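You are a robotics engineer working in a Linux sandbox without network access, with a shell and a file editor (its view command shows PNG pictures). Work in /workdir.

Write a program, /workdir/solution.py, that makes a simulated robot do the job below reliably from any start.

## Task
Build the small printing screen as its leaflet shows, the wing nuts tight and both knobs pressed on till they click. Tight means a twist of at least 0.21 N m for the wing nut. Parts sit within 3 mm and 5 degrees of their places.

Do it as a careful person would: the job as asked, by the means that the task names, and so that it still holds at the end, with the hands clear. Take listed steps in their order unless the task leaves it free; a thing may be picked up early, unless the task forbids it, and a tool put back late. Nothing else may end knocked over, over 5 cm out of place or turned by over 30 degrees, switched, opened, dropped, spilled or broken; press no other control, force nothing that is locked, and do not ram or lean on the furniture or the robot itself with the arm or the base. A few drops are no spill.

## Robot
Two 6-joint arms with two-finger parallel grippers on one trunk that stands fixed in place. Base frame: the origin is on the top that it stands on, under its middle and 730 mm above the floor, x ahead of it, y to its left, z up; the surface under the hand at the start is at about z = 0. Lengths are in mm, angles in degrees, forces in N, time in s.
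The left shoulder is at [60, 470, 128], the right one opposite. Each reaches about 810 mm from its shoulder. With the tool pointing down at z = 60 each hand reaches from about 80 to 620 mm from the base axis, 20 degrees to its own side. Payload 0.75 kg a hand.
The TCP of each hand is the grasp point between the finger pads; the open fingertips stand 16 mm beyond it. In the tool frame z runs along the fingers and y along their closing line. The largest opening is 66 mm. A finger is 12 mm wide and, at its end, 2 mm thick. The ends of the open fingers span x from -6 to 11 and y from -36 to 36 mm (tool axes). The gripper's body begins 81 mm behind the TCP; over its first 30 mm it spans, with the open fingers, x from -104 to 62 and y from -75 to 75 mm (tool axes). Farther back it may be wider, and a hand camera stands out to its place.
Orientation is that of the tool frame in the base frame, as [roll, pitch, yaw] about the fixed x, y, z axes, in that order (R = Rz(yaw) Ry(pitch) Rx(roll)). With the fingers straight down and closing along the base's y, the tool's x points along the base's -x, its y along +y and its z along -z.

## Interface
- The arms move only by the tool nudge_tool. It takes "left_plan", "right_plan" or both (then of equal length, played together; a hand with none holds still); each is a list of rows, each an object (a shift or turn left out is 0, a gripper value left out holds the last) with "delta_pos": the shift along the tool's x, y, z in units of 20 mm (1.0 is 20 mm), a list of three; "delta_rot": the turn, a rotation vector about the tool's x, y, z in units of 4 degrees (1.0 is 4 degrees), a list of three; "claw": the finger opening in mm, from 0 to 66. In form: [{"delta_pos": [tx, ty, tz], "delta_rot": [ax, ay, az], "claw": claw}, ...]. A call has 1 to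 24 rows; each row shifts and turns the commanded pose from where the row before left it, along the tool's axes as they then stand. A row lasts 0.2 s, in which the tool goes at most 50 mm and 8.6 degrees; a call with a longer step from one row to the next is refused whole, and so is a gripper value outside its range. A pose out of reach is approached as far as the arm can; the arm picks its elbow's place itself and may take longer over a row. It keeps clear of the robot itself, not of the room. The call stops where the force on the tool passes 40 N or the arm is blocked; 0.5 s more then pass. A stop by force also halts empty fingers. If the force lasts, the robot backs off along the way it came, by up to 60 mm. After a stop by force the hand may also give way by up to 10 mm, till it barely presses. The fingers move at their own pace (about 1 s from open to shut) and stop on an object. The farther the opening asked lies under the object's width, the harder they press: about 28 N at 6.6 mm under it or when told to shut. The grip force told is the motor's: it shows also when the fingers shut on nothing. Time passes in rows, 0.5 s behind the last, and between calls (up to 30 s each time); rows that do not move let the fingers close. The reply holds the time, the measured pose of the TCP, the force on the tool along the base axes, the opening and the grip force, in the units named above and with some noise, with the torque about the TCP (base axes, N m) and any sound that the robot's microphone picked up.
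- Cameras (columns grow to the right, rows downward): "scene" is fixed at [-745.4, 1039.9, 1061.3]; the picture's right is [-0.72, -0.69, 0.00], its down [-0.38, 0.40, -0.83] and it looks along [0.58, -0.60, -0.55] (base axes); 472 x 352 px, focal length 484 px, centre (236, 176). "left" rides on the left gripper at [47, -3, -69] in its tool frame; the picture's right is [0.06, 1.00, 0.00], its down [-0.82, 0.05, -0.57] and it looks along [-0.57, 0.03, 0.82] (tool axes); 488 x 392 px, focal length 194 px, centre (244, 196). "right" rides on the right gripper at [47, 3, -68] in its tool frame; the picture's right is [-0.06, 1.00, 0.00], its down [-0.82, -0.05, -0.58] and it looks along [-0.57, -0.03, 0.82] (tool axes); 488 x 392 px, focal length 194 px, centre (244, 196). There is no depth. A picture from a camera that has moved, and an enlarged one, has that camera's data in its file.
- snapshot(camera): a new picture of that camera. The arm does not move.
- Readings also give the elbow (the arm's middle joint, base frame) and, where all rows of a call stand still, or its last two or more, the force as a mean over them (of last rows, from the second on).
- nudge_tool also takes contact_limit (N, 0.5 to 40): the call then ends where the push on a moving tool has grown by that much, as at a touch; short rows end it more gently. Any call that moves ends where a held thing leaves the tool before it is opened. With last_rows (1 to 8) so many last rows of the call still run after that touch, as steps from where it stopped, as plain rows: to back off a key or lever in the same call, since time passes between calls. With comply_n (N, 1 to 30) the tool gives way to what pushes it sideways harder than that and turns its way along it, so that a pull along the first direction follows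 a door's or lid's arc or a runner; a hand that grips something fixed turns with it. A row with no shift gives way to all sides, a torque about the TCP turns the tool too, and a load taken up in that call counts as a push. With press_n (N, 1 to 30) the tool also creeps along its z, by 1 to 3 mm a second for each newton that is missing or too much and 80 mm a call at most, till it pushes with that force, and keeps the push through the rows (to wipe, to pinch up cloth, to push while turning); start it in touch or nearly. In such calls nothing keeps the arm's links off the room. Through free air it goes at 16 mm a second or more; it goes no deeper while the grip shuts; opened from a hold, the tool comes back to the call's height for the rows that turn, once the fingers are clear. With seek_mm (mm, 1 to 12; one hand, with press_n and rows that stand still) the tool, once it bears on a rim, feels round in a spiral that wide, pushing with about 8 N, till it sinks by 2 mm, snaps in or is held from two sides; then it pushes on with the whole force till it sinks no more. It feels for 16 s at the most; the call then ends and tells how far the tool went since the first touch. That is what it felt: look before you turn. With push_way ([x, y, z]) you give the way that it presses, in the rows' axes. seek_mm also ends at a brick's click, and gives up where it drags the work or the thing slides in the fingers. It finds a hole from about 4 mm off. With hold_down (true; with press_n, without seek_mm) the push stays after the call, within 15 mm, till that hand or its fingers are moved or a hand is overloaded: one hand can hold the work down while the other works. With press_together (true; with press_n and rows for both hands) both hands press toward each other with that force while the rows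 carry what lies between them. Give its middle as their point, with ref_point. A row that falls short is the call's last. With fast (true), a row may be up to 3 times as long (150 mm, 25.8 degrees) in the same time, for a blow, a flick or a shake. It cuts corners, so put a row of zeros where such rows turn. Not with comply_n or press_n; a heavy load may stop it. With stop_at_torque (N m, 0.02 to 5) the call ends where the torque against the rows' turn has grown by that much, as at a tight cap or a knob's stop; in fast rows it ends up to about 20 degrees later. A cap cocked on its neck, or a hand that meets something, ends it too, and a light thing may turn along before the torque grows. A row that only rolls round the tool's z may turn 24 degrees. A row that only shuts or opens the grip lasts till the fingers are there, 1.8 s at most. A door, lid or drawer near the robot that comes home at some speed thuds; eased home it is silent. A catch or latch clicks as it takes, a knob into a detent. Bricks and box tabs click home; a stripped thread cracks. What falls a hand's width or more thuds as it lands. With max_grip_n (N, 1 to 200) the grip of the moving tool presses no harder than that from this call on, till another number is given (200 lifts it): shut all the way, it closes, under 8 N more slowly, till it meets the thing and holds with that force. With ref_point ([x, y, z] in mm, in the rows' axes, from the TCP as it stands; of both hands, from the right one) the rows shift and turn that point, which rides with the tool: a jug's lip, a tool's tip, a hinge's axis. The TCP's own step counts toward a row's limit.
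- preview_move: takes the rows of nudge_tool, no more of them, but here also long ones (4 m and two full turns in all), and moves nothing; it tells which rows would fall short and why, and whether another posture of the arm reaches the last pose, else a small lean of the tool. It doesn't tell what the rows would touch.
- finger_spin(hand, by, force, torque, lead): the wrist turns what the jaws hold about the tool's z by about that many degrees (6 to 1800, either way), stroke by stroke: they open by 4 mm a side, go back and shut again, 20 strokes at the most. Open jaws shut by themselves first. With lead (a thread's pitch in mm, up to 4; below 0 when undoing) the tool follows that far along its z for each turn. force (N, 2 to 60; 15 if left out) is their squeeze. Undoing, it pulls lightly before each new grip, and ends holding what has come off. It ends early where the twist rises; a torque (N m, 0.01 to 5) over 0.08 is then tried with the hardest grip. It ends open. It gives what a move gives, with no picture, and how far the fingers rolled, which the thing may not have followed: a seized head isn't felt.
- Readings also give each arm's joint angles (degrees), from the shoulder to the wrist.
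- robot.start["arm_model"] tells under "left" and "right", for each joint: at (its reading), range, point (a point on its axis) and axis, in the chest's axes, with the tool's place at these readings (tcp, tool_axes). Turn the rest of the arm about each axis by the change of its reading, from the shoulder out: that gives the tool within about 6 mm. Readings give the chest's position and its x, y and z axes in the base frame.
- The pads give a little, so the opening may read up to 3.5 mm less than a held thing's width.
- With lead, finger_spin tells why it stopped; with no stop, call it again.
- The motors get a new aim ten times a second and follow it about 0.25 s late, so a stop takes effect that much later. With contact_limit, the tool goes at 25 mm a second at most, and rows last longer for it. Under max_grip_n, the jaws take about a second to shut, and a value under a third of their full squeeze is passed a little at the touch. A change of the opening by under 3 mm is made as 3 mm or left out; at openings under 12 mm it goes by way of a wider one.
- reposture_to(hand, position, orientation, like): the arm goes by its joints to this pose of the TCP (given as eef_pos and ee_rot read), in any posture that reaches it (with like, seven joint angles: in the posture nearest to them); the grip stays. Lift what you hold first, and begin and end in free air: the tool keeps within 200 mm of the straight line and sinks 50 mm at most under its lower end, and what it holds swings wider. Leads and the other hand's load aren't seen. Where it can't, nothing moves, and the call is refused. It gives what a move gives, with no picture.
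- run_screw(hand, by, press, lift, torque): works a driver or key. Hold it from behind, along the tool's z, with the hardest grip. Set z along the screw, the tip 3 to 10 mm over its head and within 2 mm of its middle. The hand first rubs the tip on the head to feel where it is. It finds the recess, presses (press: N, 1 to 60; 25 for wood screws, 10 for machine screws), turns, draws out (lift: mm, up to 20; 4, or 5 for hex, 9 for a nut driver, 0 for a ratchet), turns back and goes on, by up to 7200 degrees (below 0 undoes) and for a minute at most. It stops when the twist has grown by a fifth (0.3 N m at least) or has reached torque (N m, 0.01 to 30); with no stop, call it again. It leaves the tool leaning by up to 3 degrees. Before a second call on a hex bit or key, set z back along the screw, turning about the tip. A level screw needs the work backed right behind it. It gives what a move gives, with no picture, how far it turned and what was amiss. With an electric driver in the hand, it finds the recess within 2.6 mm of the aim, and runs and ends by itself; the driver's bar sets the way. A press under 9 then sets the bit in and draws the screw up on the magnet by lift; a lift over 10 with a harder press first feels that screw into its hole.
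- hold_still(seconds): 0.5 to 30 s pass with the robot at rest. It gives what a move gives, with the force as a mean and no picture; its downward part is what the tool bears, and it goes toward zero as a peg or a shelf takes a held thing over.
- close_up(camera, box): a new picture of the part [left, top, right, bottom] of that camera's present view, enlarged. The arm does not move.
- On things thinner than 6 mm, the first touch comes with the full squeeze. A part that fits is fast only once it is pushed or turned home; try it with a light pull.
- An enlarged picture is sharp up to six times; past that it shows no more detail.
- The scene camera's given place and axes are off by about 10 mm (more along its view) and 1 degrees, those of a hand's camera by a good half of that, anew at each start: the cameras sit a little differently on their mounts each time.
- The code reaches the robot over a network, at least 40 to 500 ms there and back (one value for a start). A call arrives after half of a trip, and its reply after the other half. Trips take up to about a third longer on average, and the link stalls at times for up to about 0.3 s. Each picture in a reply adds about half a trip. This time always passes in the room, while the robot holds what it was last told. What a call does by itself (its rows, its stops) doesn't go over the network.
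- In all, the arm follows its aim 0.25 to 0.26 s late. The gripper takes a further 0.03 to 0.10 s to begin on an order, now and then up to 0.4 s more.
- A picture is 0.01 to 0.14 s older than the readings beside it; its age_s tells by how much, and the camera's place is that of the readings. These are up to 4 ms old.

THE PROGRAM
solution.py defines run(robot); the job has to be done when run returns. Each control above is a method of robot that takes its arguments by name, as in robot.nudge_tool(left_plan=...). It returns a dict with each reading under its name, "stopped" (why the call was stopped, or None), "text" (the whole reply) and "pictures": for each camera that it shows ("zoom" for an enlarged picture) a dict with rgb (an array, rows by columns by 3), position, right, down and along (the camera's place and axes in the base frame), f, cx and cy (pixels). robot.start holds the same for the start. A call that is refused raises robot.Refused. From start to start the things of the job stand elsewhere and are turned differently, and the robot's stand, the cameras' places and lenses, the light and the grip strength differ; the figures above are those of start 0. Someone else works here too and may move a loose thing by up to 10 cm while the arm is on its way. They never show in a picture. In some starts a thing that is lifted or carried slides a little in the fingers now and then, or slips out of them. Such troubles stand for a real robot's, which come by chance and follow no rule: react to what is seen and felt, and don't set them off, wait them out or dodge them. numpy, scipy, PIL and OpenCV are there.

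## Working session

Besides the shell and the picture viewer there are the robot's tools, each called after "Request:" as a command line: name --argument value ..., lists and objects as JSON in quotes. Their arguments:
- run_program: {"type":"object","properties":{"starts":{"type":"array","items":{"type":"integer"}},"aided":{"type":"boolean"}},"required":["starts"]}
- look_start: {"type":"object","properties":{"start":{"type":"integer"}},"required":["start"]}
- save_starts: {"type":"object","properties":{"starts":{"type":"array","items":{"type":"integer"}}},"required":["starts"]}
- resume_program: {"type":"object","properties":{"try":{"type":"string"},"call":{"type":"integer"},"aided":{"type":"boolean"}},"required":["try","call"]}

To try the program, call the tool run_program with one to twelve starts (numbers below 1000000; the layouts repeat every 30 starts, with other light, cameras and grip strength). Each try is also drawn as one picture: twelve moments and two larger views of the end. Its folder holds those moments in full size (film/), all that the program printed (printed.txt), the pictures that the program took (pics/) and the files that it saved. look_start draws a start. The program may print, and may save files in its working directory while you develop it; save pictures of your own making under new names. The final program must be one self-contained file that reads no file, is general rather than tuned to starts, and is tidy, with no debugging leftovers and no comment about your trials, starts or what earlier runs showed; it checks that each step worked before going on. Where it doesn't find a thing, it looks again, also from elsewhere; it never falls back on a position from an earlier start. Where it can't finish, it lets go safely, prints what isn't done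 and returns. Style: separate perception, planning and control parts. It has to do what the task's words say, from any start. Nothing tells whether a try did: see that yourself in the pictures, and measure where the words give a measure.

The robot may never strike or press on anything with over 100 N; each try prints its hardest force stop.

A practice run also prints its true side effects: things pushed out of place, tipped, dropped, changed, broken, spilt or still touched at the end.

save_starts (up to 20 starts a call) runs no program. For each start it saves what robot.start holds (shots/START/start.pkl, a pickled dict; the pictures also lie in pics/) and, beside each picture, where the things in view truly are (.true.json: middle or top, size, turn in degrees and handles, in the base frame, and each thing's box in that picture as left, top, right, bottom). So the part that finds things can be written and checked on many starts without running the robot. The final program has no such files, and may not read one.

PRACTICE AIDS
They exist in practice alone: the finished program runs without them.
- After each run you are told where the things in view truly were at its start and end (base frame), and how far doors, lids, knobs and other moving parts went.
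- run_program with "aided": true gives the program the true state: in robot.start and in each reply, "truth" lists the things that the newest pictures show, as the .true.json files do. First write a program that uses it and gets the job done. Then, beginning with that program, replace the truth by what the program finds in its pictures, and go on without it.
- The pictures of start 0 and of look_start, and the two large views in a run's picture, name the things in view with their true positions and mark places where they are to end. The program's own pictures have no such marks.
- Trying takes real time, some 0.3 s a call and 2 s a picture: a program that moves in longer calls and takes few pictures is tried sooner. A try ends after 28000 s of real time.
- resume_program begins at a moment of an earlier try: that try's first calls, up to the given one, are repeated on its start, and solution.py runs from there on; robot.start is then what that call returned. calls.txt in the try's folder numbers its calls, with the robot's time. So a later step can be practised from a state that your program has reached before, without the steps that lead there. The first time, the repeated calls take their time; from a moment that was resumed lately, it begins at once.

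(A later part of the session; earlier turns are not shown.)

```bash
cd /workdir; python3 dev/build.py lib; cat > dev/t11.py <<'EOF'
from rp import *
np.set_printoptions(precision=1,suppress=True,linewidth=200)
S=sol
P=pic('045_start0',1012); job=job_at('045_start0',1008)
print(P.camera[:3,3], P.camera[:3,2], P.f)
p=np.array([270,-132,9.])
for st in S.NUT.stances:
    starts=[S.flat_pose(p[0],p[1],yaw,0)@st for yaw in range(0,360,30)]
    fits=[S.fit_model([P],S.NUT.model,T,(3,3,30,10,10,2),(7,5,3,1.5,.8,.4),T) for T in starts]
    f=max(fits,key=lambda f:f.quality); print(S.tilt_of(st),[round(f.quality,2) for f in fits],S.apply(f.pose,S.NUT.middle),S.tilt_of(f.pose))
    fits=[S.fit_model([P],S.NUT.model,T,(3,3,30,10,10,2),(7,5,3,1.5),T) for T in starts]; print('  rough',[round(f.quality,2) for f in fits])
EOF
python3 dev/t11.py
```

```text
[ 242.9 -161.3  150.8] [ 0.3  0.5 -0.8] 548.1
0.0 [np.float64(0.2), np.float64(0.23), np.float64(0.24), np.float64(0.22), np.float64(0.24), np.float64(0.18), np.float64(0.22), np.float64(0.26), np.float64(0.2), np.float64(0.23), np.float64(0.27), np.float64(0.19)] [ 272.6 -131.1    7.9] 3.849949513339118
  rough [np.float64(0.21), np.float64(0.17), np.float64(0.18), np.float64(0.21), np.float64(0.21), np.float64(0.18), np.float64(0.2), np.float64(0.2), np.float64(0.17), np.float64(0.22), np.float64(0.21), np.float64(0.17)]
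90.0 [np.float64(0.69), np.float64(0.28), np.float64(0.18), np.float64(0.11), np.float64(0.19), np.float64(0.12), np.float64(0.1), np.float64(0.24), np.float64(0.25), np.float64(0.17), np.float64(0.13), np.float64(0.69)] [ 271.4 -135.3    7. ] 88.51953713903559
  rough [np.float64(0.63), np.float64(0.23), np.float64(0.14), np.float64(0.11), np.float64(0.16), np.float64(0.11), np.float64(0.08), np.float64(0.23), np.float64(0.19), np.float64(0.17), np.float64(0.1), np.float64(0.64)]
180.0 [np.float64(0.24), np.float64(0.25), np.float64(0.21), np.float64(0.22), np.float64(0.22), np.float64(0.17), np.float64(0.22), np.float64(0.22), np.float64(0.25), np.float64(0.22), np.float64(0.23), np.float64(0.18)] [ 271.  -132.1    8.5] 176.27657904106692
  rough [np.float64(0.19), np.float64(0.17), np.float64(0.19), np.float64(0.2), np.float64(0.2), np.float64(0.17), np.float64(0.19), np.float64(0.18), np.float64(0.21), np.float64(0.21), np.float64(0.2), np.float64(0.17)]
```

```bash
cd /workdir; cat > dev/t11.py <<'EOF'
from rp import *
np.set_printoptions(precision=1,suppress=True,linewidth=200)
S=sol; ims=[]
for n in (1012,1030):
    P=pic('045_start0',n); T0=kept('045_start0',1012,'inspect')[2][0]; m=S.apply(T0,S.NUT.middle)
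    fits=[]
    for a in (-30,-15,0,15,30):
      for b in (-25,0,25):
        T=S.turned_about(m,T0[:3,:3]@S.rot_x(a)@S.rot_z(b)@T0[:3,:3].T)@T0
        fits.append(S.fit_model([P],S.NUT.model,T,(15,15,30,10,10,2),(7,5,3,1.5,.8,.4),T))
    f=max(fits,key=lambda f:f.quality); print(n,round(f.quality,2),S.apply(f.pose,S.NUT.middle),S.tilt_of(f.pose),f.pose[2,:3]*100, S.NUT.model.lowest(f.pose))
    im=P.rgb[...,::-1].copy()
    X,_,_=S.edge_samples(P,S.NUT.model,f.pose,(),150)
    for p in P.project(S.apply(f.pose,X)): cv2.circle(im,tuple(int(v) for v in p),1,(0,0,255),-1)
    ims.append(im)
cv2.imwrite('/workdir/pics/m.png',np.hstack(ims))
EOF
python3 dev/t11.py
```

```text
1012 0.88 [ 271.4 -134.6    6.1] 119.21530000857994 [ -0.2  87.3 -48.8] 0.4496293223690504
1030 0.89 [ 271.4 -135.5    6.4] 118.30081380516665 [  1.3  88.  -47.4] 0.6959799124775703
```

View /workdir/pics/m.png

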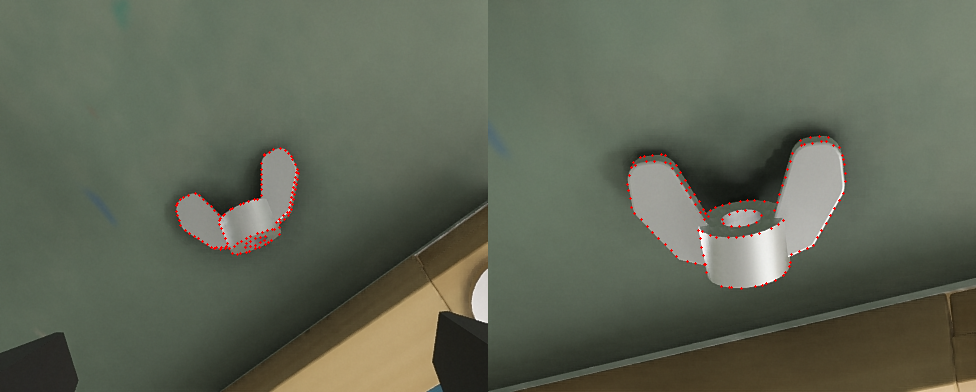

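```bash
cd /workdir; cp -r src /tmp/src_bak5; cat dev/ed.py; python3 - <<'EOF'
import sys; sys.path.insert(0,'/workdir/dev')
from ed import *
# both arms follow every reply
sub('h_arm.py','''        self.sounds = ""
        first =''','''        self.sounds, self.pair = "", [self]
        first =''')
method('h_arm.py','play','''    def play(self, rows, **options):
        """Plays rows; tells why they were stopped, if they were. A stop cancels the commands of both arms."""
        reply = self.robot.nudge_tool(**{self.side + "_plan": rows}, **options)
        self.sounds += str(reply.get("heard", ""))
        stopped = reply["stopped"] or ("out of reach" in reply["text"] and "the hand fell short of a pose")
        for arm in self.pair:
            arm.take(reply)
            if stopped:
                arm.aim = arm.q + arm.slack(arm.q)[0]
                arm.command, arm.in_step = forward(arm.side, arm.aim), False
        return stopped
''')
sub('h_arm.py','''    @property
    def torque(self):''','''    @property
    def push(self):
        """The force (N) with which the tool presses down."""
        return self.reply[self.side + "_contact_force"][2]

    @property
    def torque(self):''')
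sub('j_job.py','''        self.planner = Planner(self.scene, self.room)
''','''        for hand in self.hands.values():
            hand.arm.pair = [each.arm for each in self.hands.values()]
        self.planner = Planner(self.scene, self.room)
''')
EOF
grep -n "def sub\|def method" -A8 dev/ed.py | head -5
```

```text
import re,sys
def sub(path,old,new,count=1):
    p='/workdir/src/'+path; s=open(p).read()
    assert s.count(old)>=1,(path,old[:60]); assert count==0 or s.count(old)==count,(path,old[:60],s.count(old))
    open(p,'w').write(s.replace(old,new))
def method(path,name,new):
    """replace a def (with decorator) by new text ('' deletes)"""
    p='/workdir/src/'+path; s=open(p).read()
    m=list(re.finditer(r'^( *)(@\w+.*\n *)?def '+name+r'\(',s,re.M)); assert len(m)==1,(name,len(m)); m=m[0]
    ind=len(m.group(1)); e=re.compile(r'\n\n+(?= {0,%d}[^ \n])'%ind).search(s,m.end())
    end=e.start()+1 if e else len(s)
    if new: s=s[:m.start()]+new.strip('\n')+'\n'+s[end:]
    else: s=s[:m.start()]+s[e.end():] if e and (ind==0 or s[e.end()]==' ') else s[:m.start()].rstrip('\n')+'\n'+s[end:]
    open(p,'w').write(s)
2:def sub(path,old,new,count=1):
3-    p='/workdir/src/'+path; s=open(p).read()
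4-    assert s.count(old)>=1,(path,old[:60]); assert count==0 or s.count(old)==count,(path,old[:60],s.count(old))
5-    open(p,'w').write(s.replace(old,new))
6:def method(path,name,new):
```

```bash
cd /workdir; dev/n.sh 045_start3 0 99999 170 | grep -v -E "settled|fits|at grip|gripped|offset|inspect" | awk '$1>255' | head -90
```

```text
257 slid [-2 -2 0.5 0.1 0 -0.1]
258 ends 0.85 [-0.5 0.7] [-0 -1.5]
263 panel 0.83 185 [-0.1 -1 0.4 0.1 -0.3 -0.4]
263 check short bar 0.83 303 [-0.1 0.2 0.3 -0.1 0.4 -0]
263 sits True 0.25 [0.2 0.3] 0.13
269 transfer right short bar [375.4 -485.9 16.6] tilt 0.21 -> 1 [156.9 38.2 1.8] 0.31 cost 29.74 leans 158.0 158.05
273 check short bar 0.9 314 [0.3 -0.3 1.6 0 0 -0]
287 panel 0.59 127 [-5.8 7.2 0.4 0.2 -0.8 -1.6]
287 hold 0.84 565 [-1.7 -0.7 -0.2 -0.1 0.7 -0]
287 pins 2 0.22 405 [-0.5 0.6 0.7 0 0 0.3]
298 dipped [0.4 2.1 19.3 -0.1 0.1 -0] ahead 2.05
298 hold 0.88 298 [0.1 -0.1 -0.1 0.2 -0.1 0.3]
298 on pins [1.3 1] 0.41
305 panel 0.8 145 [6 0.8 0 0.1 -0.2 0.1]
305 hold 0.82 568 [-0.2 0.1 0.2 -0.2 -0.2 -0.2]
305 pins 2 0.89 158 [-0.1 -0.2 0.7 -0 0 -0.1]
313 dipped [-0.7 0.5 19.1 0.4 -0.1 0.2] ahead 0.57
313 hold 0.86 291 [-0.3 -0.1 0.6 0.1 -1.2 0.2]
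313 on pins [1.5 -1] 0.81
320 panel 0.78 118 [-0.5 0.1 0.3 0.2 -0.3 0.1]
320 hold 0.81 574 [-0.2 -0 0.1 0.1 -0.1 -0.1]
320 pins 2 0.92 367 [0.3 0.1 1.1 -0 0 -0.1]
330 dipped [-0.1 -0.7 13.7 -0.6 0.2 -0.3] ahead -0.67
330 hold 0.88 294 [1 0.1 -2 -0.1 3.6 0.4]
330 on pins [-6.8 2.3] 3.17
337 panel 0.79 138 [0.4 -0.2 -0.1 -0.3 -0.1 -0.1]
337 hold 0.83 573 [0.3 0.1 0.4 -0.2 -0.6 -0.3]
337 pins 2 0.94 334 [-0.2 0.1 0.4 0 -0 0.1]
345 dipped [-0.8 1.5 19 0.1 0.1 0.1] ahead 1.57
345 hold 0.87 297 [-0.1 -0.1 0.2 0.2 -0.6 0.2]
345 on pins [1.3 -0.1] 0.78
352 panel 0.74 121 [-0.5 0.2 0.5 0.3 -0.4 0.3]
352 hold 0.83 577 [-0.2 0.2 0.1 -0.4 -0.2 -0.4]
352 pins 2 0.92 354 [0.2 0.5 1.2 -0 0 -0.3]
362 dipped [-0.6 0.1 17.3 0.1 0 0.3] ahead 0.1
362 hold 0.88 293 [-1.1 -0.2 1.4 0.3 -3 -0]
362 on pins [1.7 -6.9] 2.68
369 panel 0.68 121 [-0.3 -0.7 0.2 0.1 -0.2 0.1]
369 hold 0.82 575 [-0.3 0.1 0.3 -0.2 -0.4 -0.2]
369 pins 2 0.92 364 [0.2 -0.1 0.8 -0 -0 -0]
378 dipped [-0.3 0.9 17.5 -0.1 0.2 0] ahead 0.95
378 hold 0.86 294 [0 -0.1 -0.1 0.4 0 0.3]
378 on pins [-0.5 -0.7] 0.48
385 panel 0.81 118 [0 -0.4 0.7 0.1 0 0.1]
385 hold 0.82 573 [-0 0 0 -0.1 -0 -0.2]
385 pins 2 0.91 354 [0.3 0.3 -0.1 -0 -0 -0.1]
393 dipped [0.6 -0.4 18 0 -0.1 0.1] ahead -0.48
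393 hold 0.88 291 [0.3 -0 -0.3 0.1 0.5 0.2]
393 on pins [-0.6 0.9] 0.57
400 panel 0.8 119 [-0.1 0 0.8 0 -0 -0.1]
400 hold 0.81 575 [-0.1 0.1 0.1 -0.3 -0.1 -0.3]
400 pins 2 0.92 350 [0.2 0.1 -0 -0 -0 -0]
409 dipped [0.3 1.5 18.9 0.1 -0.2 0.1] ahead 1.48
409 hold 0.85 295 [-0.3 -0.1 0.3 0.3 -0.7 0.3]
409 on pins [1.2 -0.5] 0.56
411 SETBACK a short bar did not go on
419 hold 0.86 289 [5.1 0.8 -10.1 0.3 17.5 1.4]
422 put 1 [-0.4 0.1 -0.3 0 0.4 0.2] tilt 0.46
500 panel again [np.float64(0.73), None, np.float64(0.8)] [-9.6 -277.2 -0.9 -0.3 -0.2 63.5]
500 survey [262 -219.4] 68.74 wall -580.0 short bar[377 -489 16] washer[406 404 18] knob[352 -328 15] washer[470 472 18] knob[304 -410 15] washer[478 410 18] washer[400 4
500 transfer right short bar [377 -489.1 16.3] tilt 0.71 -> 1 [219.9 -327.5 2] 0.0 cost 12.97 leans 168.0 168.6
505 check short bar 0.92 313 [0.9 -0.4 1.6 0.6 0.5 -0.2]
518 panel 0.8 125 [0.1 -0 0.8 -0.2 0.1 0.1]
518 hold 0.82 565 [-2.2 -0.8 0.7 0.3 0 -0.1]
518 pins 2 0.94 293 [-0.2 0 0.8 0 -0 0]
528 dipped [-2.1 -0.7 13.5 -0.4 1.2 -0.1] ahead 1.68
528 hold 0.92 293 [-0.2 0.1 0.1 -0.3 -0.5 -0.1]
528 on pins [-5.5 -4.1] 0.81
530 slid [-0 1.3 0.5 0.1 0.2 0.1]
531 ends 0.83 [-0 1.8] [-0.2 -1.9]
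536 panel 0.8 194 [-0.3 -2 0.1 -0.1 0.2 0.2]
536 check short bar 0.77 283 [0.6 -0.2 2.7 -0 0.1 -0.2]
536 sits True 0.65 [2.8 2.5] 0.34
536 shift right [261.8 -221.4] 69.09 -> [320 0] 10.0 0
542 check long bar 0.93 257 [-1.7 0.6 1.1 0.5 -0.2 -0.2]
555 panel 0.78 189 [0.5 0.8 -0 -0 -0.8 -0]
575 transfer left washer [402.5 400.2 17.7] tilt 0.75 -> 1 [188.9 61.2 20.2] 0.76 cost 11.15 leans 180.0 179.8
579 check washer 0.83 350 [0.1 0.2 0.6 0.1 0.3 -0.7]
590 panel 0.71 103 [-0.3 -0.4 0.7 0.4 0.6 -0.1]
590 hold 0.9 389 [0 0.3 0.2 -0 0.2 0.2]
590 pins 1 0.98 209 [-0.4 -0.5 -0 0 -0 -0]
597 dipped [-0.1 1.1 3 0.6 0 0] ahead -0.13
597 hold 0.95 289 [0.2 -0 -0.3 -0.1 0.5 -0.2]
597 on pins [-4.9] 1.5
601 panel 0.63 141 [-0 -1.4 0.6 0.2 0.2 0.5]
601 check washer 0.63 304 [1.9 0.1 -1.2 -0.3 1.3 0.5]
601 sits True 1.88 [-1.2] 1.48
618 SETBACK no washer is in sight and within reach
692 view blocked a pose is out of reach
692 panel again [np.float64(0.52), None, None] [0 2.4 -2.3 -1.3 -1.7 -0.2]
```

```bash
cd /workdir; grep -E "^4(0[7-9]|1[0-9]|2[0-4]) " runs/045_start3*/replies.txt | cut -c1-250; python3 dev/ks.py 045_start3 400 425
```

```text
407 nudge r t=441.0 n=5  p=[164.0, -12.9, 41.3] F=[0.0, 0.9, 2.5] M=[-0.17, 0.05, 0.11] gap=27.0 26.7 
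408 nudge r t=442.5 n=5  p=[164.6, -12.0, 40.8] F=[0.9, 0.9, 2.7] M=[-0.18, 0.0, 0.07] gap=27.0 27.1 
409 nudge r t=443.5 n=2  p=[164.4, -11.3, 36.8] F=[-2.6, -7.4, 8.6] M=[0.37, -0.12, -0.06] gap=27.0 26.7 
411 nudge r t=445.0 n=3  p=[164.3, -11.6, 43.8] F=[-0.3, 1.0, -4.9] M=[0.16, -0.02, -0.06] gap=27.0 26.6 
412 nudge r t=446.9 n=6  p=[164.0, -11.1, 78.4] F=[0.7, -0.5, -4.7] M=[0.16, -0.03, -0.06] gap=27.0 27.2 
414 nudge r t=452.4 n=24  p=[352.8, -322.5, 84.6] F=[4.2, 3.2, -1.7] M=[0.09, 0.02, -0.04] gap=27.1 27.5 
416 nudge r t=455.6 n=13  p=[322.3, -474.1, 76.8] F=[4.5, 2.1, -1.1] M=[0.04, 0.05, -0.06] gap=27.1 26.4 
417 repos r t=456.4 n=0 {'position': [324.3149915550777, -474.88422482192186, 80.09781919907198], 'orientation': [179.65290141181822, -22.171593860891825, -30.57420294678345]} p=[322.7, -474.2, 77.0] F=[2.4, 1.4, 1.1] M=[-0.01, 0.22, -0.12] gap=27.1 
419 nudge r t=458.2 n=6  p=[321.5, -477.5, 46.6] F=[0.1, -0.1, 1.8] M=[0.0, 0.17, -0.1] gap=27.1 27.3 
421 nudge r t=460.8 n=7  p=[326.2, -471.7, 22.5] F=[1.6, 0.1, 2.9] M=[-0.04, 0.2, 0.02] gap=27.1 27.0 
422 nudge r t=461.7 n=2  p=[325.2, -471.4, 19.2] F=[-5.5, 0.8, 11.4] M=[-0.18, -0.11, 0.0] gap=27.1 26.8 
423 nudge r t=462.5 n=1  p=[325.2, -471.6, 19.3] F=[-0.9, -0.8, -1.2] M=[-0.02, -0.31, 0.0] gap=27.1 27.0 
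424 nudge r t=463.7 n=2  p=[325.3, -471.6, 19.3] F=[0.0, -0.4, 0.8] M=[-0.08, 0.16, 0.01] gap=40.1 0.1 
6
```

View /workdir/pics/m.png

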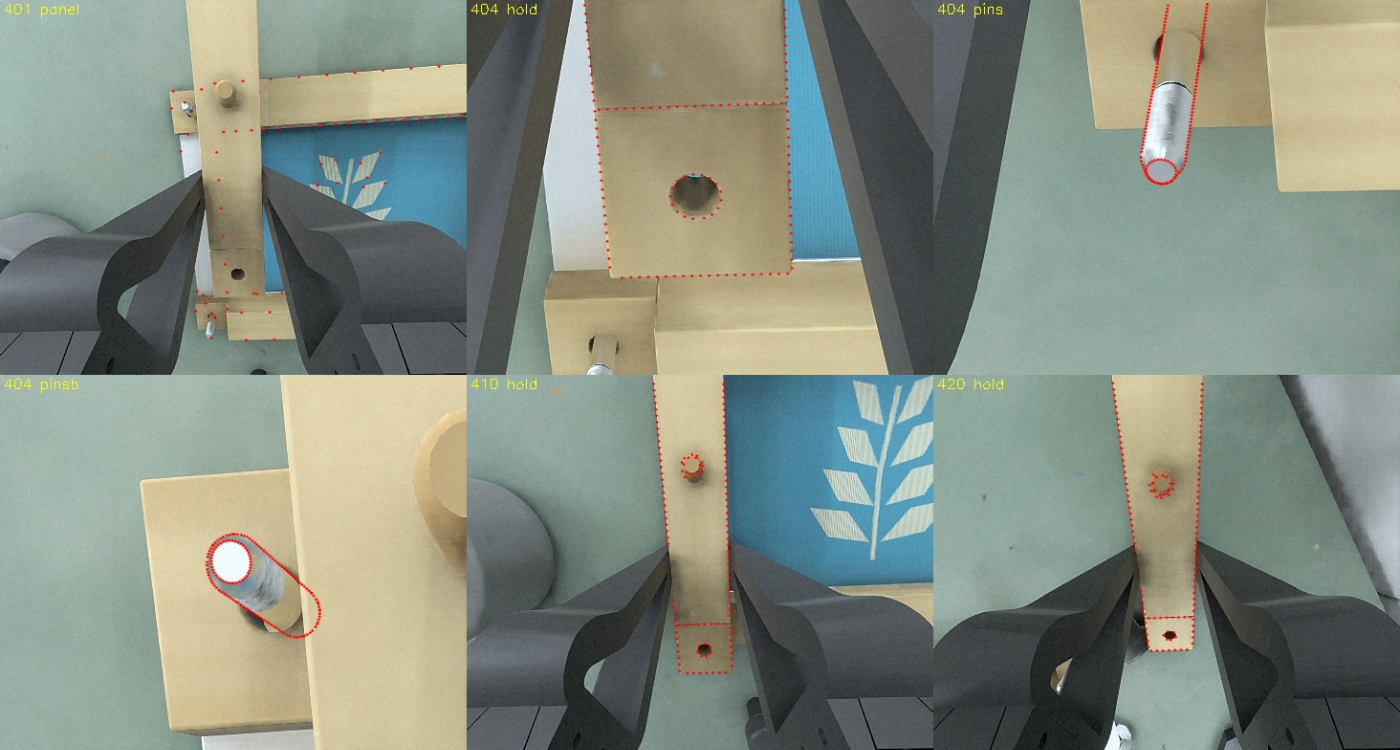

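```bash
cd /workdir; cat > dev/t12.py <<'EOF'
from rp import *
import subprocess,re,sys
for run in sys.argv[1:]:
    lines=subprocess.run(['dev/n.sh',run,'0','99999','300'],capture_output=True,text=True).stdout.split('\n')
    cur=None
    g=lambda s,k=0:re.findall(r'\[(.*?)\]',s)[k].split()
    for l in lines:
        if ' transfer ' in l:
            cur=' bar ' in l and 'None' not in l
            if cur:
                side=l.split()[2]; goal=np.array(g(l,1),float); n=int(l.split()[0]); hk=[h for h in kept_list(run,'hold') if h>n]
                H=kept(run,hk[0],'hold')[2][0] if hk else np.eye(4)
                print('\n'+run[-6:],n,side[0],l.split()[3],'r %d'%sol.radius_of(side,goal),'lean %d'%(180-float(l.split()[-1])),'off %d'%H[0,3],end=': ')
        elif cur:
            if ' dipped ' in l: print('|',g(l)[:2],end='')
            if ' on pins ' in l: print(g(l),end=' ')
            if ' sits ' in l: print(l.split()[2],end=' ')
EOF
python3 dev/t12.py 045_start{0,1,2,3,4,5,6,7} | tr -d "',"
```

```text
start0 150 l long r 467 lean 0 off 2: | [-0.7 0.7][-11.6 -8.6] True 
start0 187 l long r 539 lean 1 off 2: | [-0.9 1.4][-3.3 -2.6] | [0.1 0.7][-7 1.4] | [0.4 0.8][-0.7 0] | [1.3 -1.6][-0.2 0.2] | [-0.3 0.6][-5.8 -3.8] | [-1.2 0.8][-6 -3.3] True 
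start0 340 r short r 465 lean 0 off 3: | [-1.2 -1.4][-6.8 -5.2] True 
start0 406 l short r 398 lean 0 off 2: | [-1.3 1.4][-7.2 -5] True 
start1 152 l long r 493 lean 0 off 0: | [0.5 -0.5][-3.3 -3.5] | [-0.5 0.5][-4.1 -4.7] True 
start1 233 r long r 376 lean 0 off 2: | [-0.4 -1.5][-7.8 -6.2] True 
start1 267 r short r 485 lean 0 off 1: | [-1.2 -0.3][-0.1 -0.1] | [-0.4 -0.5][-0.2 -0] | [0 0.2][0.2 0] | [-1.2 -0.9][-5.3 -3.5] | [0.3 0.5][0 0.2] | [-0.4 -0.2][0 -0.1] | [-0.5 -0.4][0.1 -0.2] | [-1.4 -1][-6.8 -5.6] True 
start1 414 l short r 493 lean 21 off 0: | [-0.3 1.2][-5.6 -7.3] True 
start2 151 l long r 412 lean 0 off 0: | [-0.7 1.3][-7.8 -3.4] True 
start2 185 l long r 563 lean 1 off 3: | [-0.2 1.4][-5.2 -6.6] True 
start2 224 r short r 592 lean 0 off -17: | [-0.6 -1][-4.8 -3.5] True 
start2 281 r short r 507 lean 31 off 31: | [0.1 0.7][1.6 -1.3] | [0.2 0.9][0.2 -0.3] | [0.3 0.5][1.3 0.2] | [0.3 0.1][0.5 -0.6] | [-0.7 1.1][2.3 -1.1] 
start2 457 r short r 508 lean 31 off -22: | [-0.2 0][-0.5 1.1] | [0.5 0.6][-0.4 0.2] | [-0.7 -1.2][-4.7 -6.1] True 
start3 150 l long r 390 lean 0 off 3: | [-0.6 1.9][-3.8 -6.5] True 
start3 182 l long r 547 lean 0 off 5: | [-0 -0][-3.4 -5.4] True 
start3 223 l short r 521 lean 0 off 24: | [-0.6 1.2][-6.5 -4.3] True 
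start3 269 r short r 517 lean 21 off 33: | [0.4 2.1][1.3 1] | [-0.7 0.5][1.5 -1] | [-0.1 -0.7][-6.8 2.3] | [-0.8 1.5][1.3 -0.1] | [-0.6 0.1][1.7 -6.9] | [-0.3 0.9][-0.5 -0.7] | [0.6 -0.4][-0.6 0.9] | [0.3 1.5][1.2 -0.5] 
start3 500 r short r 214 lean 11 off 18: | [-2.1 -0.7][-5.5 -4.1] True 
start4 150 l long r 492 lean 0 off 0: 
start4 239 l long r 492 lean 11 off 0: 
start5 150 l long r 361 lean 0 off 0: | [-0.3 0.9][-4.6 -2.1] | [-1.3 1.4][-6.6 -4] True 
start5 204 l long r 511 lean 12 off 0: | [-1.2 0.7][-7.4 -4.3] True 
start5 250 r short r 621 lean 22 off 0: | [-0.6 -0.5][1.6 -0] | [0.2 -0.6][-4.4 -4] True 
start5 355 l short r 401 lean 22 off -29: | [-1 2][-4.7 -8.1] True 
start6 150 l long r 476 lean 0 off 3: | [0 0.8][-8.2 1.1] | [0 1][-0 -7.1] | [0.2 0.9][-4.6 -3.7] | [0.1 1.8][-7.7 -4.9] True 
start7 152 l long r 469 lean 0 off 0: 
start7 241 l long r 469 lean 0 off 0: 
```

```bash
cd /workdir; dev/n.sh 045_start2 352 372 170; python3 - <<'EOF'
import sys; sys.path.insert(0,'/workdir/dev')
from rp import *
C=calls('045_start2')
for n in range(360,372):
    if n in C and 'right_joint angles' in C[n][2]: print(n, C[n][2]['right_joint angles'], C[n][2]['right_eef_pos'])
EOF
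dev/n.sh 045_start4 140 99999 200 | grep -v settled | head -30
```

```text
353 settled 3 0.41 [0 0 -0.2 -0.8 0.1 0.8]
354 dipped [0.3 0.1 18.5 -0 -0 0] ahead 0.06
354 hold 0.85 309 [-0.4 -0 0.2 0.2 -0.4 0.4]
354 on pins [0.5 -0.6] 0.58
362 panel 0.86 100 [0.4 0.4 2.4 1.6 -0.8 -0]
362 hold 0.86 590 [0 0.1 0.1 -0.2 -0.4 -0.3]
362 pins 1 0.93 97 [0.3 0.2 -0.7 -0 -0 -0.1]
362 offset 0 0.8
368 settled 1 0.9 [-0.1 -0 -0 0.7 0.1 -0.7]
369 dipped [-0.7 1.1 19.8 0.3 -0.3 0.2] ahead 1.14
369 hold 0.84 307 [-1 -0.1 0.6 0.3 -1.4 0.4]
369 on pins [2.3 -1.1] 0.87
369 SETBACK a pose is out of reach
360 [76.0, 26.3, 0.0, 89.8, 17.7, 27.8, 153.5] [172.0, 95.4, 81.8]
361 [76.0, 26.3, 0.0, 89.7, 17.7, 27.8, 153.5] [172.0, 95.7, 81.9]
362 [76.1, 28.0, 0.0, 91.2, 20.1, 24.3, 150.9] [171.2, 96.4, 62.8]
367 [75.9, 10.9, 0.0, 122.2, 49.3, 9.2, 120.3] [149.4, -14.3, 55.9]
368 [75.9, 12.7, 0.0, 122.4, 49.5, 9.0, 119.9] [148.6, -17.0, 41.0]
369 [76.0, 13.2, 0.0, 122.3, 50.8, 8.8, 118.4] [148.4, -17.0, 37.8]
145 panel again [np.float64(0.89), np.float64(0.85), np.float64(0.91)] [0.7 0.7 -0.1 -0.1 -0 -0]
145 survey [406.5 32.9] 76.25 wall -582.0 long bar[334 279 10] long bar[160 1 9] short bar[430 -167 18] short bar[395 -248 17] knob[462 -488 15] washer[302 416 18] knob[246 -260 15] washer[324 470 18]
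150 transfer left long bar [334.4 279.4 9.8] tilt 0.84 -> 0 [323 53.4 2] 0.0 cost 2.61 leans 180.0 179.16
154 check long bar 0.96 279 [0.2 -0.2 -0.4 0.1 0.1 -0.1]
158 at grip [0.6 0.4 0.5 -0.6 -0.5 -0.2]
159 gripped 27.1 29.9 [0.9 0.5 0.7 -0.6 -0.6 -0.2]
161 SETBACK stopped in row 9 (left hand): the held thing left the tool; the commanded pose is now the measured one
236 panel again [np.float64(0.87), np.float64(0.89), np.float64(0.87)] [0.3 0.8 -1.1 0.2 -0.1 -0]
236 survey [406.9 33.7] 76.22 wall -582.0 long bar[160 1 8] short bar[432 -167 16] short bar[395 -248 17] long bar[336 242 14] knob[460 -490 15] washer[300 414 18] knob[246 -260 15] washer[390 442 18]
239 transfer left long bar [160.5 0.8 8.2] tilt 0.85 -> 0 [323.3 54.2 2] 0.0 cost 9.37 leans 168.0 168.1
243 check long bar 0.97 297 [-0.5 0.8 1.2 0 0.3 0]
248 at grip [-0.1 -0.7 0.2 0.1 -0.1 -0.3]
249 gripped 27.1 29.8 [-0.2 -1.2 0.6 -0.1 -0.1 -0.2]
251 SETBACK stopped in row 8 (left hand): the held thing left the tool; the commanded pose is now the measured one
```

```bash
cd /workdir; cat > dev/sv.py <<'EOF'
from rp import *
import subprocess
S=sol
def surveys(run):
    return [int(l.split()[0]) for l in subprocess.run(['dev/n.sh',run,'0','99999','40'],capture_output=True,text=True).stdout.split('\n') if ' survey ' in l]
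def survey_pics(run,n):
    """pictures of the survey that ended at call n; job state before it"""
    C=calls(run); cks=sorted(int(c.split('ck_')[1][:4]) for c in glob.glob(folder(run)+'/ck_*.bin'))
    job=job_at(run,n+1 if n<cks[0] else n-1)
    ns=[m for m in C if C[m][0]=='snapshot' and n-90<m<=n+1]
    out=[]
    for side in ('right','left'):
        mine=[]
        while ns and C[ns[-1]][1]['camera']==side and len(mine)<11:
            P=pic(run,ns.pop(),job)
            if abs(P.tool[2,3]-220)>12: break
            mine.append(P)
        t=S.table_tint(mine)
        for P in mine: P.table_tint=t
        out+=mine
    return job,out
def show(table,scene=None,marks=()):
    g=table.light; im=np.dstack([g+table.blue-.13,g,g+table.red-.13]); im=np.clip(np.exp(im)*130,0,255).astype(np.uint8); im[~table.seen]=0
    im=cv2.resize(im,None,fx=2,fy=2,interpolation=cv2.INTER_LINEAR)
    px=lambda p:(int(p[1]+820),int(p[0]+40))
    if scene:
        for part in scene.parts:
            foot,hx,hy,_=part.blocks()[0]; c=S.apply(foot,S.flat(S.rectangle(hx,hy),0))
            cv2.polylines(im,[np.array([px(p) for p in c])],True,(0,0,255) if part.seat is None else (255,0,255),1)
    for p in marks: cv2.circle(im,px(p),14,(0,255,255),1)
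    return im[::-1,::-1][60:760,150:1450].copy()
if __name__=='__main__':
    import sys
    run=sys.argv[1]; n=surveys(run)[int(sys.argv[2])]; job,pics=survey_pics(run,n); print(n,len(pics))
    if int(sys.argv[2])==0: job.scene.parts=[]
    S.survey_table(job.scene,job.room,pics); print([f'{p.kind.name}{p.middle.round()}' for p in job.scene.loose()])
    cv2.imwrite('/workdir/pics/m.png',show(S.TableMap(pics),job.scene))
EOF
python3 dev/build.py lib; python3 dev/sv.py 045_start6 0
```

```text
145 22
['long bar[378. 198.   8.]', 'short bar[ 215. -295.   16.]', 'short bar[ 503. -289.   17.]', 'knob[504.  84.  15.]', 'washer[312. 418.  18.]', 'washer[382. 422.  18.]', 'knob[ 308. -220.   15.]', 'washer[376. 482.  18.]', 'washer[306. 476.  18.]', 'wing nut[ 324. -162.    9.]', 'wing nut[ 368. -380.    9.]', 'wing nut[ 570. -442.    9.]', 'wing nut[ 476. -102.    9.]']
```

View /workdir/pics/m.png

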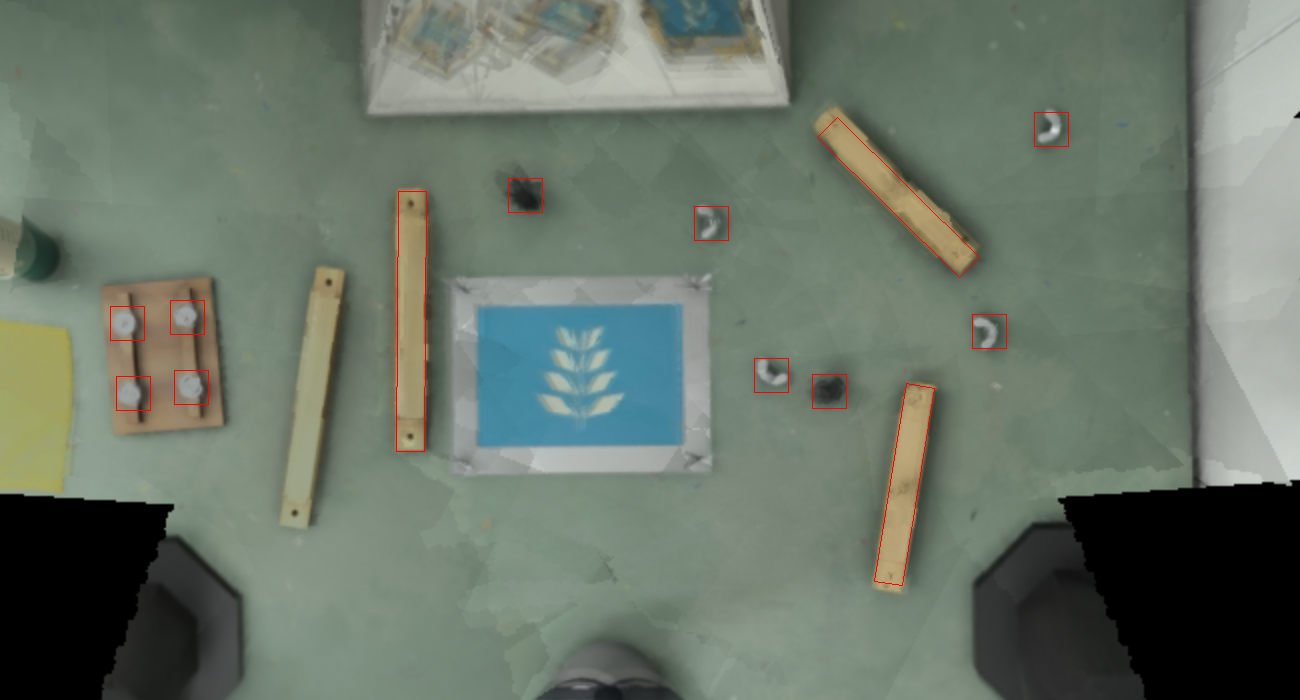

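```bash
cd /workdir; cat > dev/t13.py <<'EOF'
from sv import *
np.set_printoptions(precision=2,suppress=True,linewidth=200)
job,pics=survey_pics('045_start6',145); T=S.TableMap(pics)
for name,p in dict(pale=(303,297),pale2=(250,305),pale3=(360,290),normal=(378,198),rest=(345,450),yellow=(300,580),leaf=(295,15),table=(200,100),t2=(150,350),t3=(500,400),rim=(320,150),wall=(400,-620)).items():
    c=S.cells_of(np.array(p)); print(name,np.array([T.red[c],T.blue[c],T.light[c]]),T.wood[c],T.solid_wood[c])
print([p.table_tint for p in (pics[0],pics[-1])])
for P in pics:
    X=np.array([[303,297,20.],[378,198,20]]); 
    if P.shows(X).all():
        t=S.tints(P); uv=P.project(X).astype(int); print(t[uv[0,1],uv[0,0],:2]-P.table_tint,t[uv[1,1],uv[1,0],:2]-P.table_tint,P.rgb[uv[0,1],uv[0,0]],P.rgb[uv[1,1],uv[1,0]])
EOF
python3 dev/t13.py
```

```text
pale [ 0.11 -0.11  0.21] True False
pale2 [ 0.09 -0.05  0.23] False False
pale3 [ 0.14 -0.13  0.19] True True
normal [ 0.21 -0.19  0.13] True True
rest [ 0.28 -0.09 -0.02] True True
yellow [ 0.12 -0.35  0.22] False False
leaf [-0.2   0.17  0.15] False False
table [-0.02  0.01  0.09] False False
t2 [0.03 0.02 0.12] False False
t3 [-0.01  0.    0.04] False False
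rim [0.09 0.1  0.09] False False
wall [0.09 0.09 0.37] False False
[array([-0.16, -0.12], dtype=float32), array([-0.09, -0.13], dtype=float32)]
[ 0.17 -0.07] [ 0.22 -0.14] [235 232 190] [221 207 160]
[ 0.18 -0.08] [ 0.23 -0.14] [249 244 198] [233 218 167]
[ 0.18 -0.09] [ 0.22 -0.13] [238 232 188] [224 211 163]
[ 0.09 -0.11] [ 0.2  -0.19] [255 255 199] [254 227 164]
[ 0.11 -0.1 ] [ 0.18 -0.17] [255 250 199] [252 230 169]
```

```bash
cd /workdir; for r in runs/*; do c=$(grep -c "^# survey" $r/replies.txt 2>/dev/null); [ "$c" != "0" ] && [ -n "$c" ] && echo -n "$(basename $r):$c:$(ls $r/ck_* 2>/dev/null | wc -l) "; done; echo; head -30 dev/det2.py; du -sh runs; df -h /workdir | tail -1
```

```text
035_start0:11:68 041_start0:12:34 041_start1:11:14 044_start0:9:11 044_start1:8:64 044_start2:12:70 044_start3:11:67 045_start0:3:28 045_start1:2:16 045_start2:4:34 045_start3:3:28 045_start4:2:2 045_start5:2:16 045_start6:2:3 045_start7:2:2 
import sys; sys.path.insert(0,'/workdir/dev')
from dv import *
ims=[]
for f in SURVEYS:
    P,truth,L=survey(f)
    for side in ('left','right'):
        ps=[p for p in P if p.side==side]; tt=table_tint(ps)
        for p in ps: p.table_tint=tt
    table=TableMap(P); panel, board = cells_under(L['panel'], 136, 106), table.board()
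    bulky = opened(table.seen & ~table.bare & ~table.wood & ~panel & ~board, 44); out=[]
    for T,l in table.strips(grown(bulky, 6) | panel | grown(board, 4)):
        ps = sorted(P, key=lambda p: norm(p.camera[:3, 3] - T[:3, 3]) + 1e3 * ~p.shows(T[None, :3, 3], 20)[0])[:3]
        k=LONG_BAR if l>230 else SHORT_BAR
        fit=best_fit(ps,k.model,[T],(0.5, 0.5, 4, 8, 8, 1), (7, 5, 3, 2, 1.5)); out.append('%d:%.2f'%(l,fit.quality))
        if '26' in f[-3:] and l<230: ims+=[draw(p,[(k.model,fit.pose)],1) for p in ps]
    print(f[-7:],*out)
sheet(ims,3)
2.6G	runs
/dev/vda        252G  4.1G   78G   5% /
```

```bash
cd /workdir; python3 - <<'EOF'
import sys; sys.path.insert(0,'/workdir/dev')
from ed import *
sub('e_map.py','(red - blue > 0.2) & (red > 0.09) & (red + blue > -0.2)','(red - blue > 0.13) & (red > 0.06) & (red + blue > -0.2)')
EOF
python3 dev/build.py lib; python3 dev/sv.py 045_start6 0;  python3 dev/sv.py 045_start3 2; cp pics/m.png pics/a.png; python3 dev/sv.py 045_start0 2; python3 -c "
import cv2,numpy as np
a=cv2.imread('/workdir/pics/a.png')[100:620];b=cv2.imread('/workdir/pics/m.png')[100:620]; cv2.imwrite('/workdir/pics/m.png',np.vstack([a,b]))"
```

```text
145 22
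['long bar[378. 198.   8.]', 'short bar[ 215. -295.   16.]', 'short bar[ 503. -289.   17.]', 'long bar[301. 297.   9.]', 'knob[504.  84.  15.]', 'washer[312. 418.  18.]', 'washer[382. 422.  18.]', 'knob[ 308. -220.   15.]', 'washer[376. 482.  18.]', 'washer[306. 476.  18.]', 'wing nut[ 324. -162.    9.]', 'wing nut[ 368. -380.    9.]', 'wing nut[ 570. -442.    9.]', 'wing nut[ 476. -102.    9.]']
692 21
['knob[ 300. -414.   15.]', 'knob[ 346. -326.   15.]', 'washer[398. 464.  18.]', 'washer[472. 468.  18.]', 'washer[476. 406.  18.]', 'wing nut[ 378. -222.    9.]', 'wing nut[ 472. -238.    9.]', 'wing nut[ 362. -278.    9.]']
1007 21
['knob[ 450. -240.   15.]', 'knob[ 286. -354.   15.]', 'wing nut[ 270. -132.    9.]', 'wing nut[ 340. -268.    9.]', 'wing nut[ 488. -350.    9.]', 'wing nut[ 396. -148.    9.]']
```

View /workdir/pics/m.png

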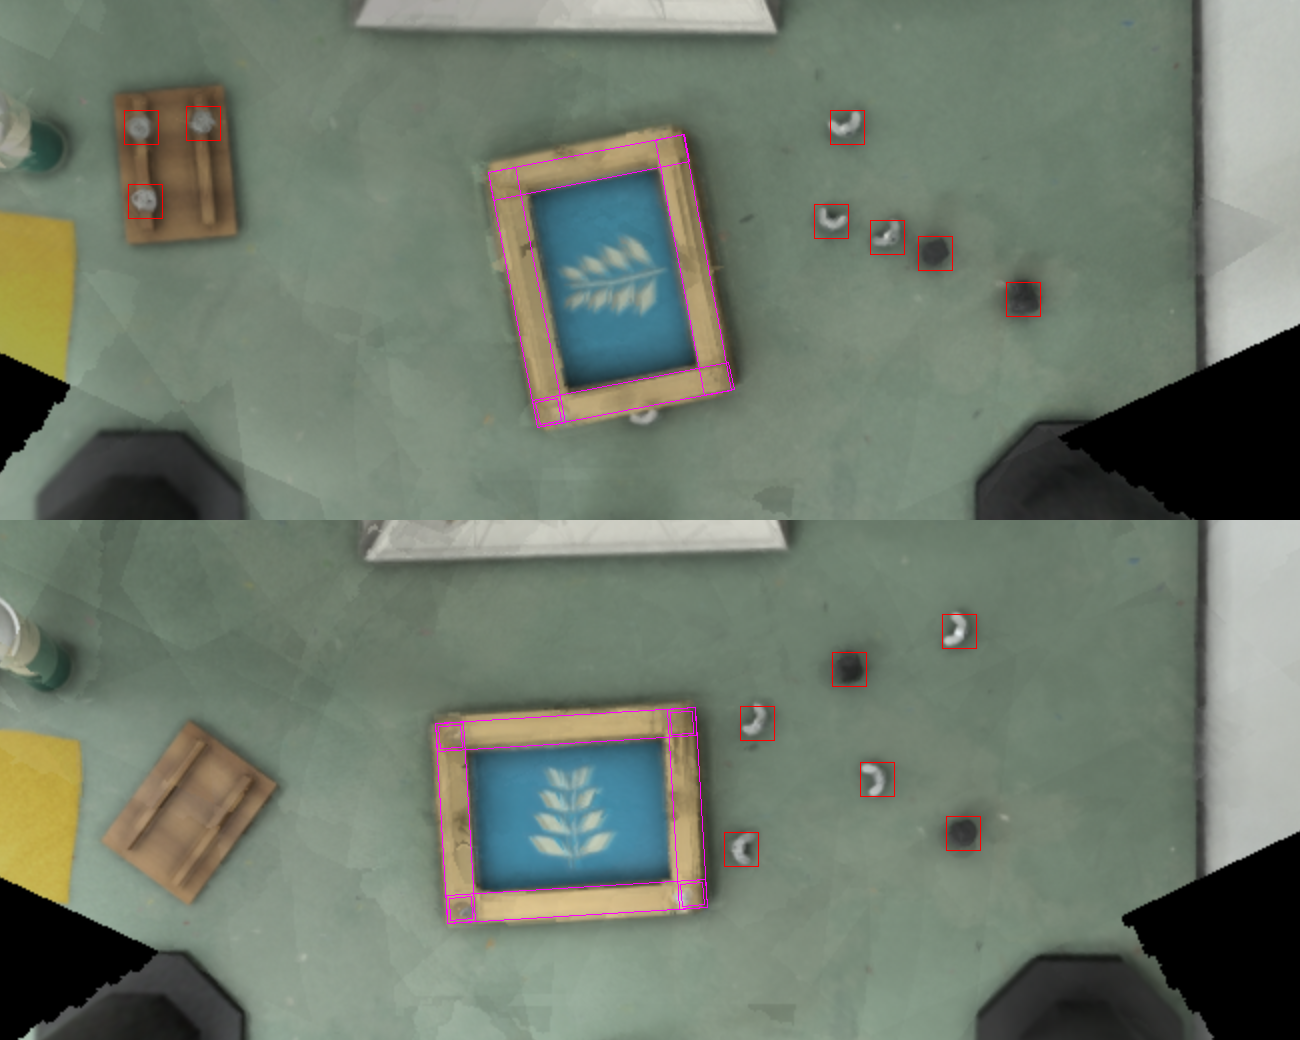

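```bash
cd /workdir; dev/n.sh 045_start3 555 800 190 | grep -E "fits|inspect|transfer|SETB|view"; cat dev/world.py | head -70
```

```text
563 fits washer 0.90
563 inspect left washer [406 404 18.2] washer [-3.5 -3.8 -0.5] 0.75
567 fits washer 0.09 wing nut 0.24 knob 0.35
567 fits washer 0.07 wing nut 0.27 knob 0.27
567 inspect left washer [470 472 18.2]
571 fits washer 0.11 wing nut 0.19 knob 0.31
571 fits washer 0.10 wing nut 0.27 knob 0.23
571 inspect left washer [478 410 18.2]
575 fits washer 0.09 wing nut 0.22 knob 0.33
575 fits washer 0.05 wing nut 0.28 knob 0.27
575 inspect left washer [400 466 18.2]
575 transfer left washer [402.5 400.2 17.7] tilt 0.75 -> 1 [188.9 61.2 20.2] 0.76 cost 11.15 leans 180.0 179.8
610 fits knob 0.89
610 inspect right knob [352 -328 15] knob [-7.8 4.1 -0.7] 0.18
614 fits knob 0.92
614 inspect right knob [304 -410 15] knob [-2.8 -2 -2.3] 76.46
618 fits wing nut 0.91
618 inspect right wing nut [472 -238 9] wing nut [0.2 1 -1.1] 90.12
618 SETBACK no washer is in sight and within reach
692 view blocked a pose is out of reach
700 fits washer 0.88
700 inspect left washer [398 464 18.2] washer [-0.8 -3.7 -0.2] 0.59
704 fits washer 0.11 wing nut 0.16 knob 0.30
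704 fits washer 0.07 wing nut 0.24 knob 0.22
704 inspect left washer [472 468 18.2]
708 fits washer 0.89
708 inspect left washer [476 406 18.2] washer [-3.9 0.7 -0.5] 0.66
708 transfer left washer [472.1 406.7 17.8] tilt 0.66 -> 0 [416.3 105.4 22] 0.0 cost 0.68 leans 180.0 179.34
735 transfer left washer [397.2 460.3 18.1] tilt 0.59 -> None [350 270 0] 0.0 cost 35.92 leans 180.0 179.41
762 fits washer 0.62 wing nut 0.17 knob 0.29
762 inspect left washer [350.5 270.7 1.2] washer [-0.1 0.4 -0.3] 0.34
762 transfer left washer [350.4 271 0.9] tilt 0.34 -> 3 [450.2 -65.1 23.6] 0.3 cost 27.82 leans 148.0 147.86
from layouts import *
KINDS={'long frame bar':LONG_BAR,'short frame bar':SHORT_BAR,'washer':WASHER,'wing nut':NUT,'lifting knob':KNOB}
def world(n):
    sc,room=Scene(),Room(); fixed=np.zeros(GRID.shape[:2],bool); rng=np.random.default_rng(n)
    for t in layout(n):
        c,yaw=t['centre'],t.get('yaw',0); T=flat_pose(c[0],c[1],yaw)
        if t['name']=='stencil panel': sc.panel=T
        elif t['name'] in KINDS:
            k=KINDS[t['name']]
            if k is NUT: T=flat_pose(c[0],c[1],rng.uniform(0,360))@k.stances[1]
            if k is WASHER: T=T@shift(z=17)
            sc.parts.append(Part(k,T))
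        elif t['name']=='washer rest': sc.rest=T
        else:
            fixed|=cells_under(T,t['size'][0]/2,t['size'][1]/2)
    W=sc.loose(WASHER)
    if sc.rest is None and W: sc.rest=pose(W[0].pose[:3,:3],(*np.mean([w.pose[:2,3] for w in W],0),0))
    wall=min(-585,min(p.outline()[:,1].min() for p in sc.parts)-25)
    fixed|=GRID[...,1]<wall
    if not any('leaflet' in t['name'] for t in layout(n)): fixed|=cells_under(flat_pose(700,30 if n!=25 else -200,0),95,210)
    room.take_limits(fixed)
    sc.elbow_room=distances(fixed|(cells_under(sc.rest,75,55) if sc.rest is not None else False))
    return sc,room
def simulate(n,verbose=False):
    sc,room=world(n); P=Planner(sc,room); out=[]; t0=time.time()
    def do(tr):
        p=tr.part
        out.append(f"{tr.side[0].upper()}{'m' if tr.seat is not None else 'p' if p.upright else 'e'}{tr.cost:.0f}")
        if verbose: print(tr.side,p.kind.name,p.middle,'->',tr.seat,tr.goal[:3,3],round(tr.cost),tilt_of(tr.grip.tool_for(p.pose)),tilt_of(tr.grip.tool_for(tr.goal)))
        if tr.seat is not None: p.seat,p.pose,p.fast=tr.seat,tr.goal,True
        else: p.pose=tr.at_rest
    def sh():
        pl=P.panel_shift()
        if not pl: out.append('NOSHIFT'); return False
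        pull,hit,swept=pl
        if hit:
            tr=P.clearing(hit[0],swept)
            if not tr: out.append('NOCLEAR'); return False
            out.append('c:'); do(tr)
        else:
            e=pose_error(pull.goal,sc.panel); out.append(f'<{pull.side[0]} {e[0]:.0f},{e[1]:.0f},{e[5]:.0f}>'); sc.move_panel(pull.goal)
        return True
    for kind in LEAFLET_ORDER:
        out.append('|')
        for it in range(20):
            if not sc.unfinished_seats(kind) or not sc.loose(kind): break
            if kind in SMALL_PARTS and not P.workable(sc.panel,SMALL_PARTS) and sh(): continue
            tr=P.next_transfer(kind)
            if tr: do(tr)
            elif P.workable(sc.panel,[kind]) or not sh(): out.append('STUCK'+str([p.middle[:2].round().tolist() for p in sc.loose(kind)])); break
        else: out.append('LOOP')
    print(n,f'{time.time()-t0:.0f}s',' '.join(out),flush=True)
if __name__=='__main__':
    a=[int(x) for x in sys.argv[1:] if x.isdigit()]
    if 'v' in sys.argv: simulate(a[0],True)
    else:
        import multiprocessing as mp
        with mp.Pool(2) as p: p.map(simulate,a or range(30),1)
```

```bash
cd /workdir; python3 dev/ks.py 045_start3 562 712 inspect
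```

```text
10
```

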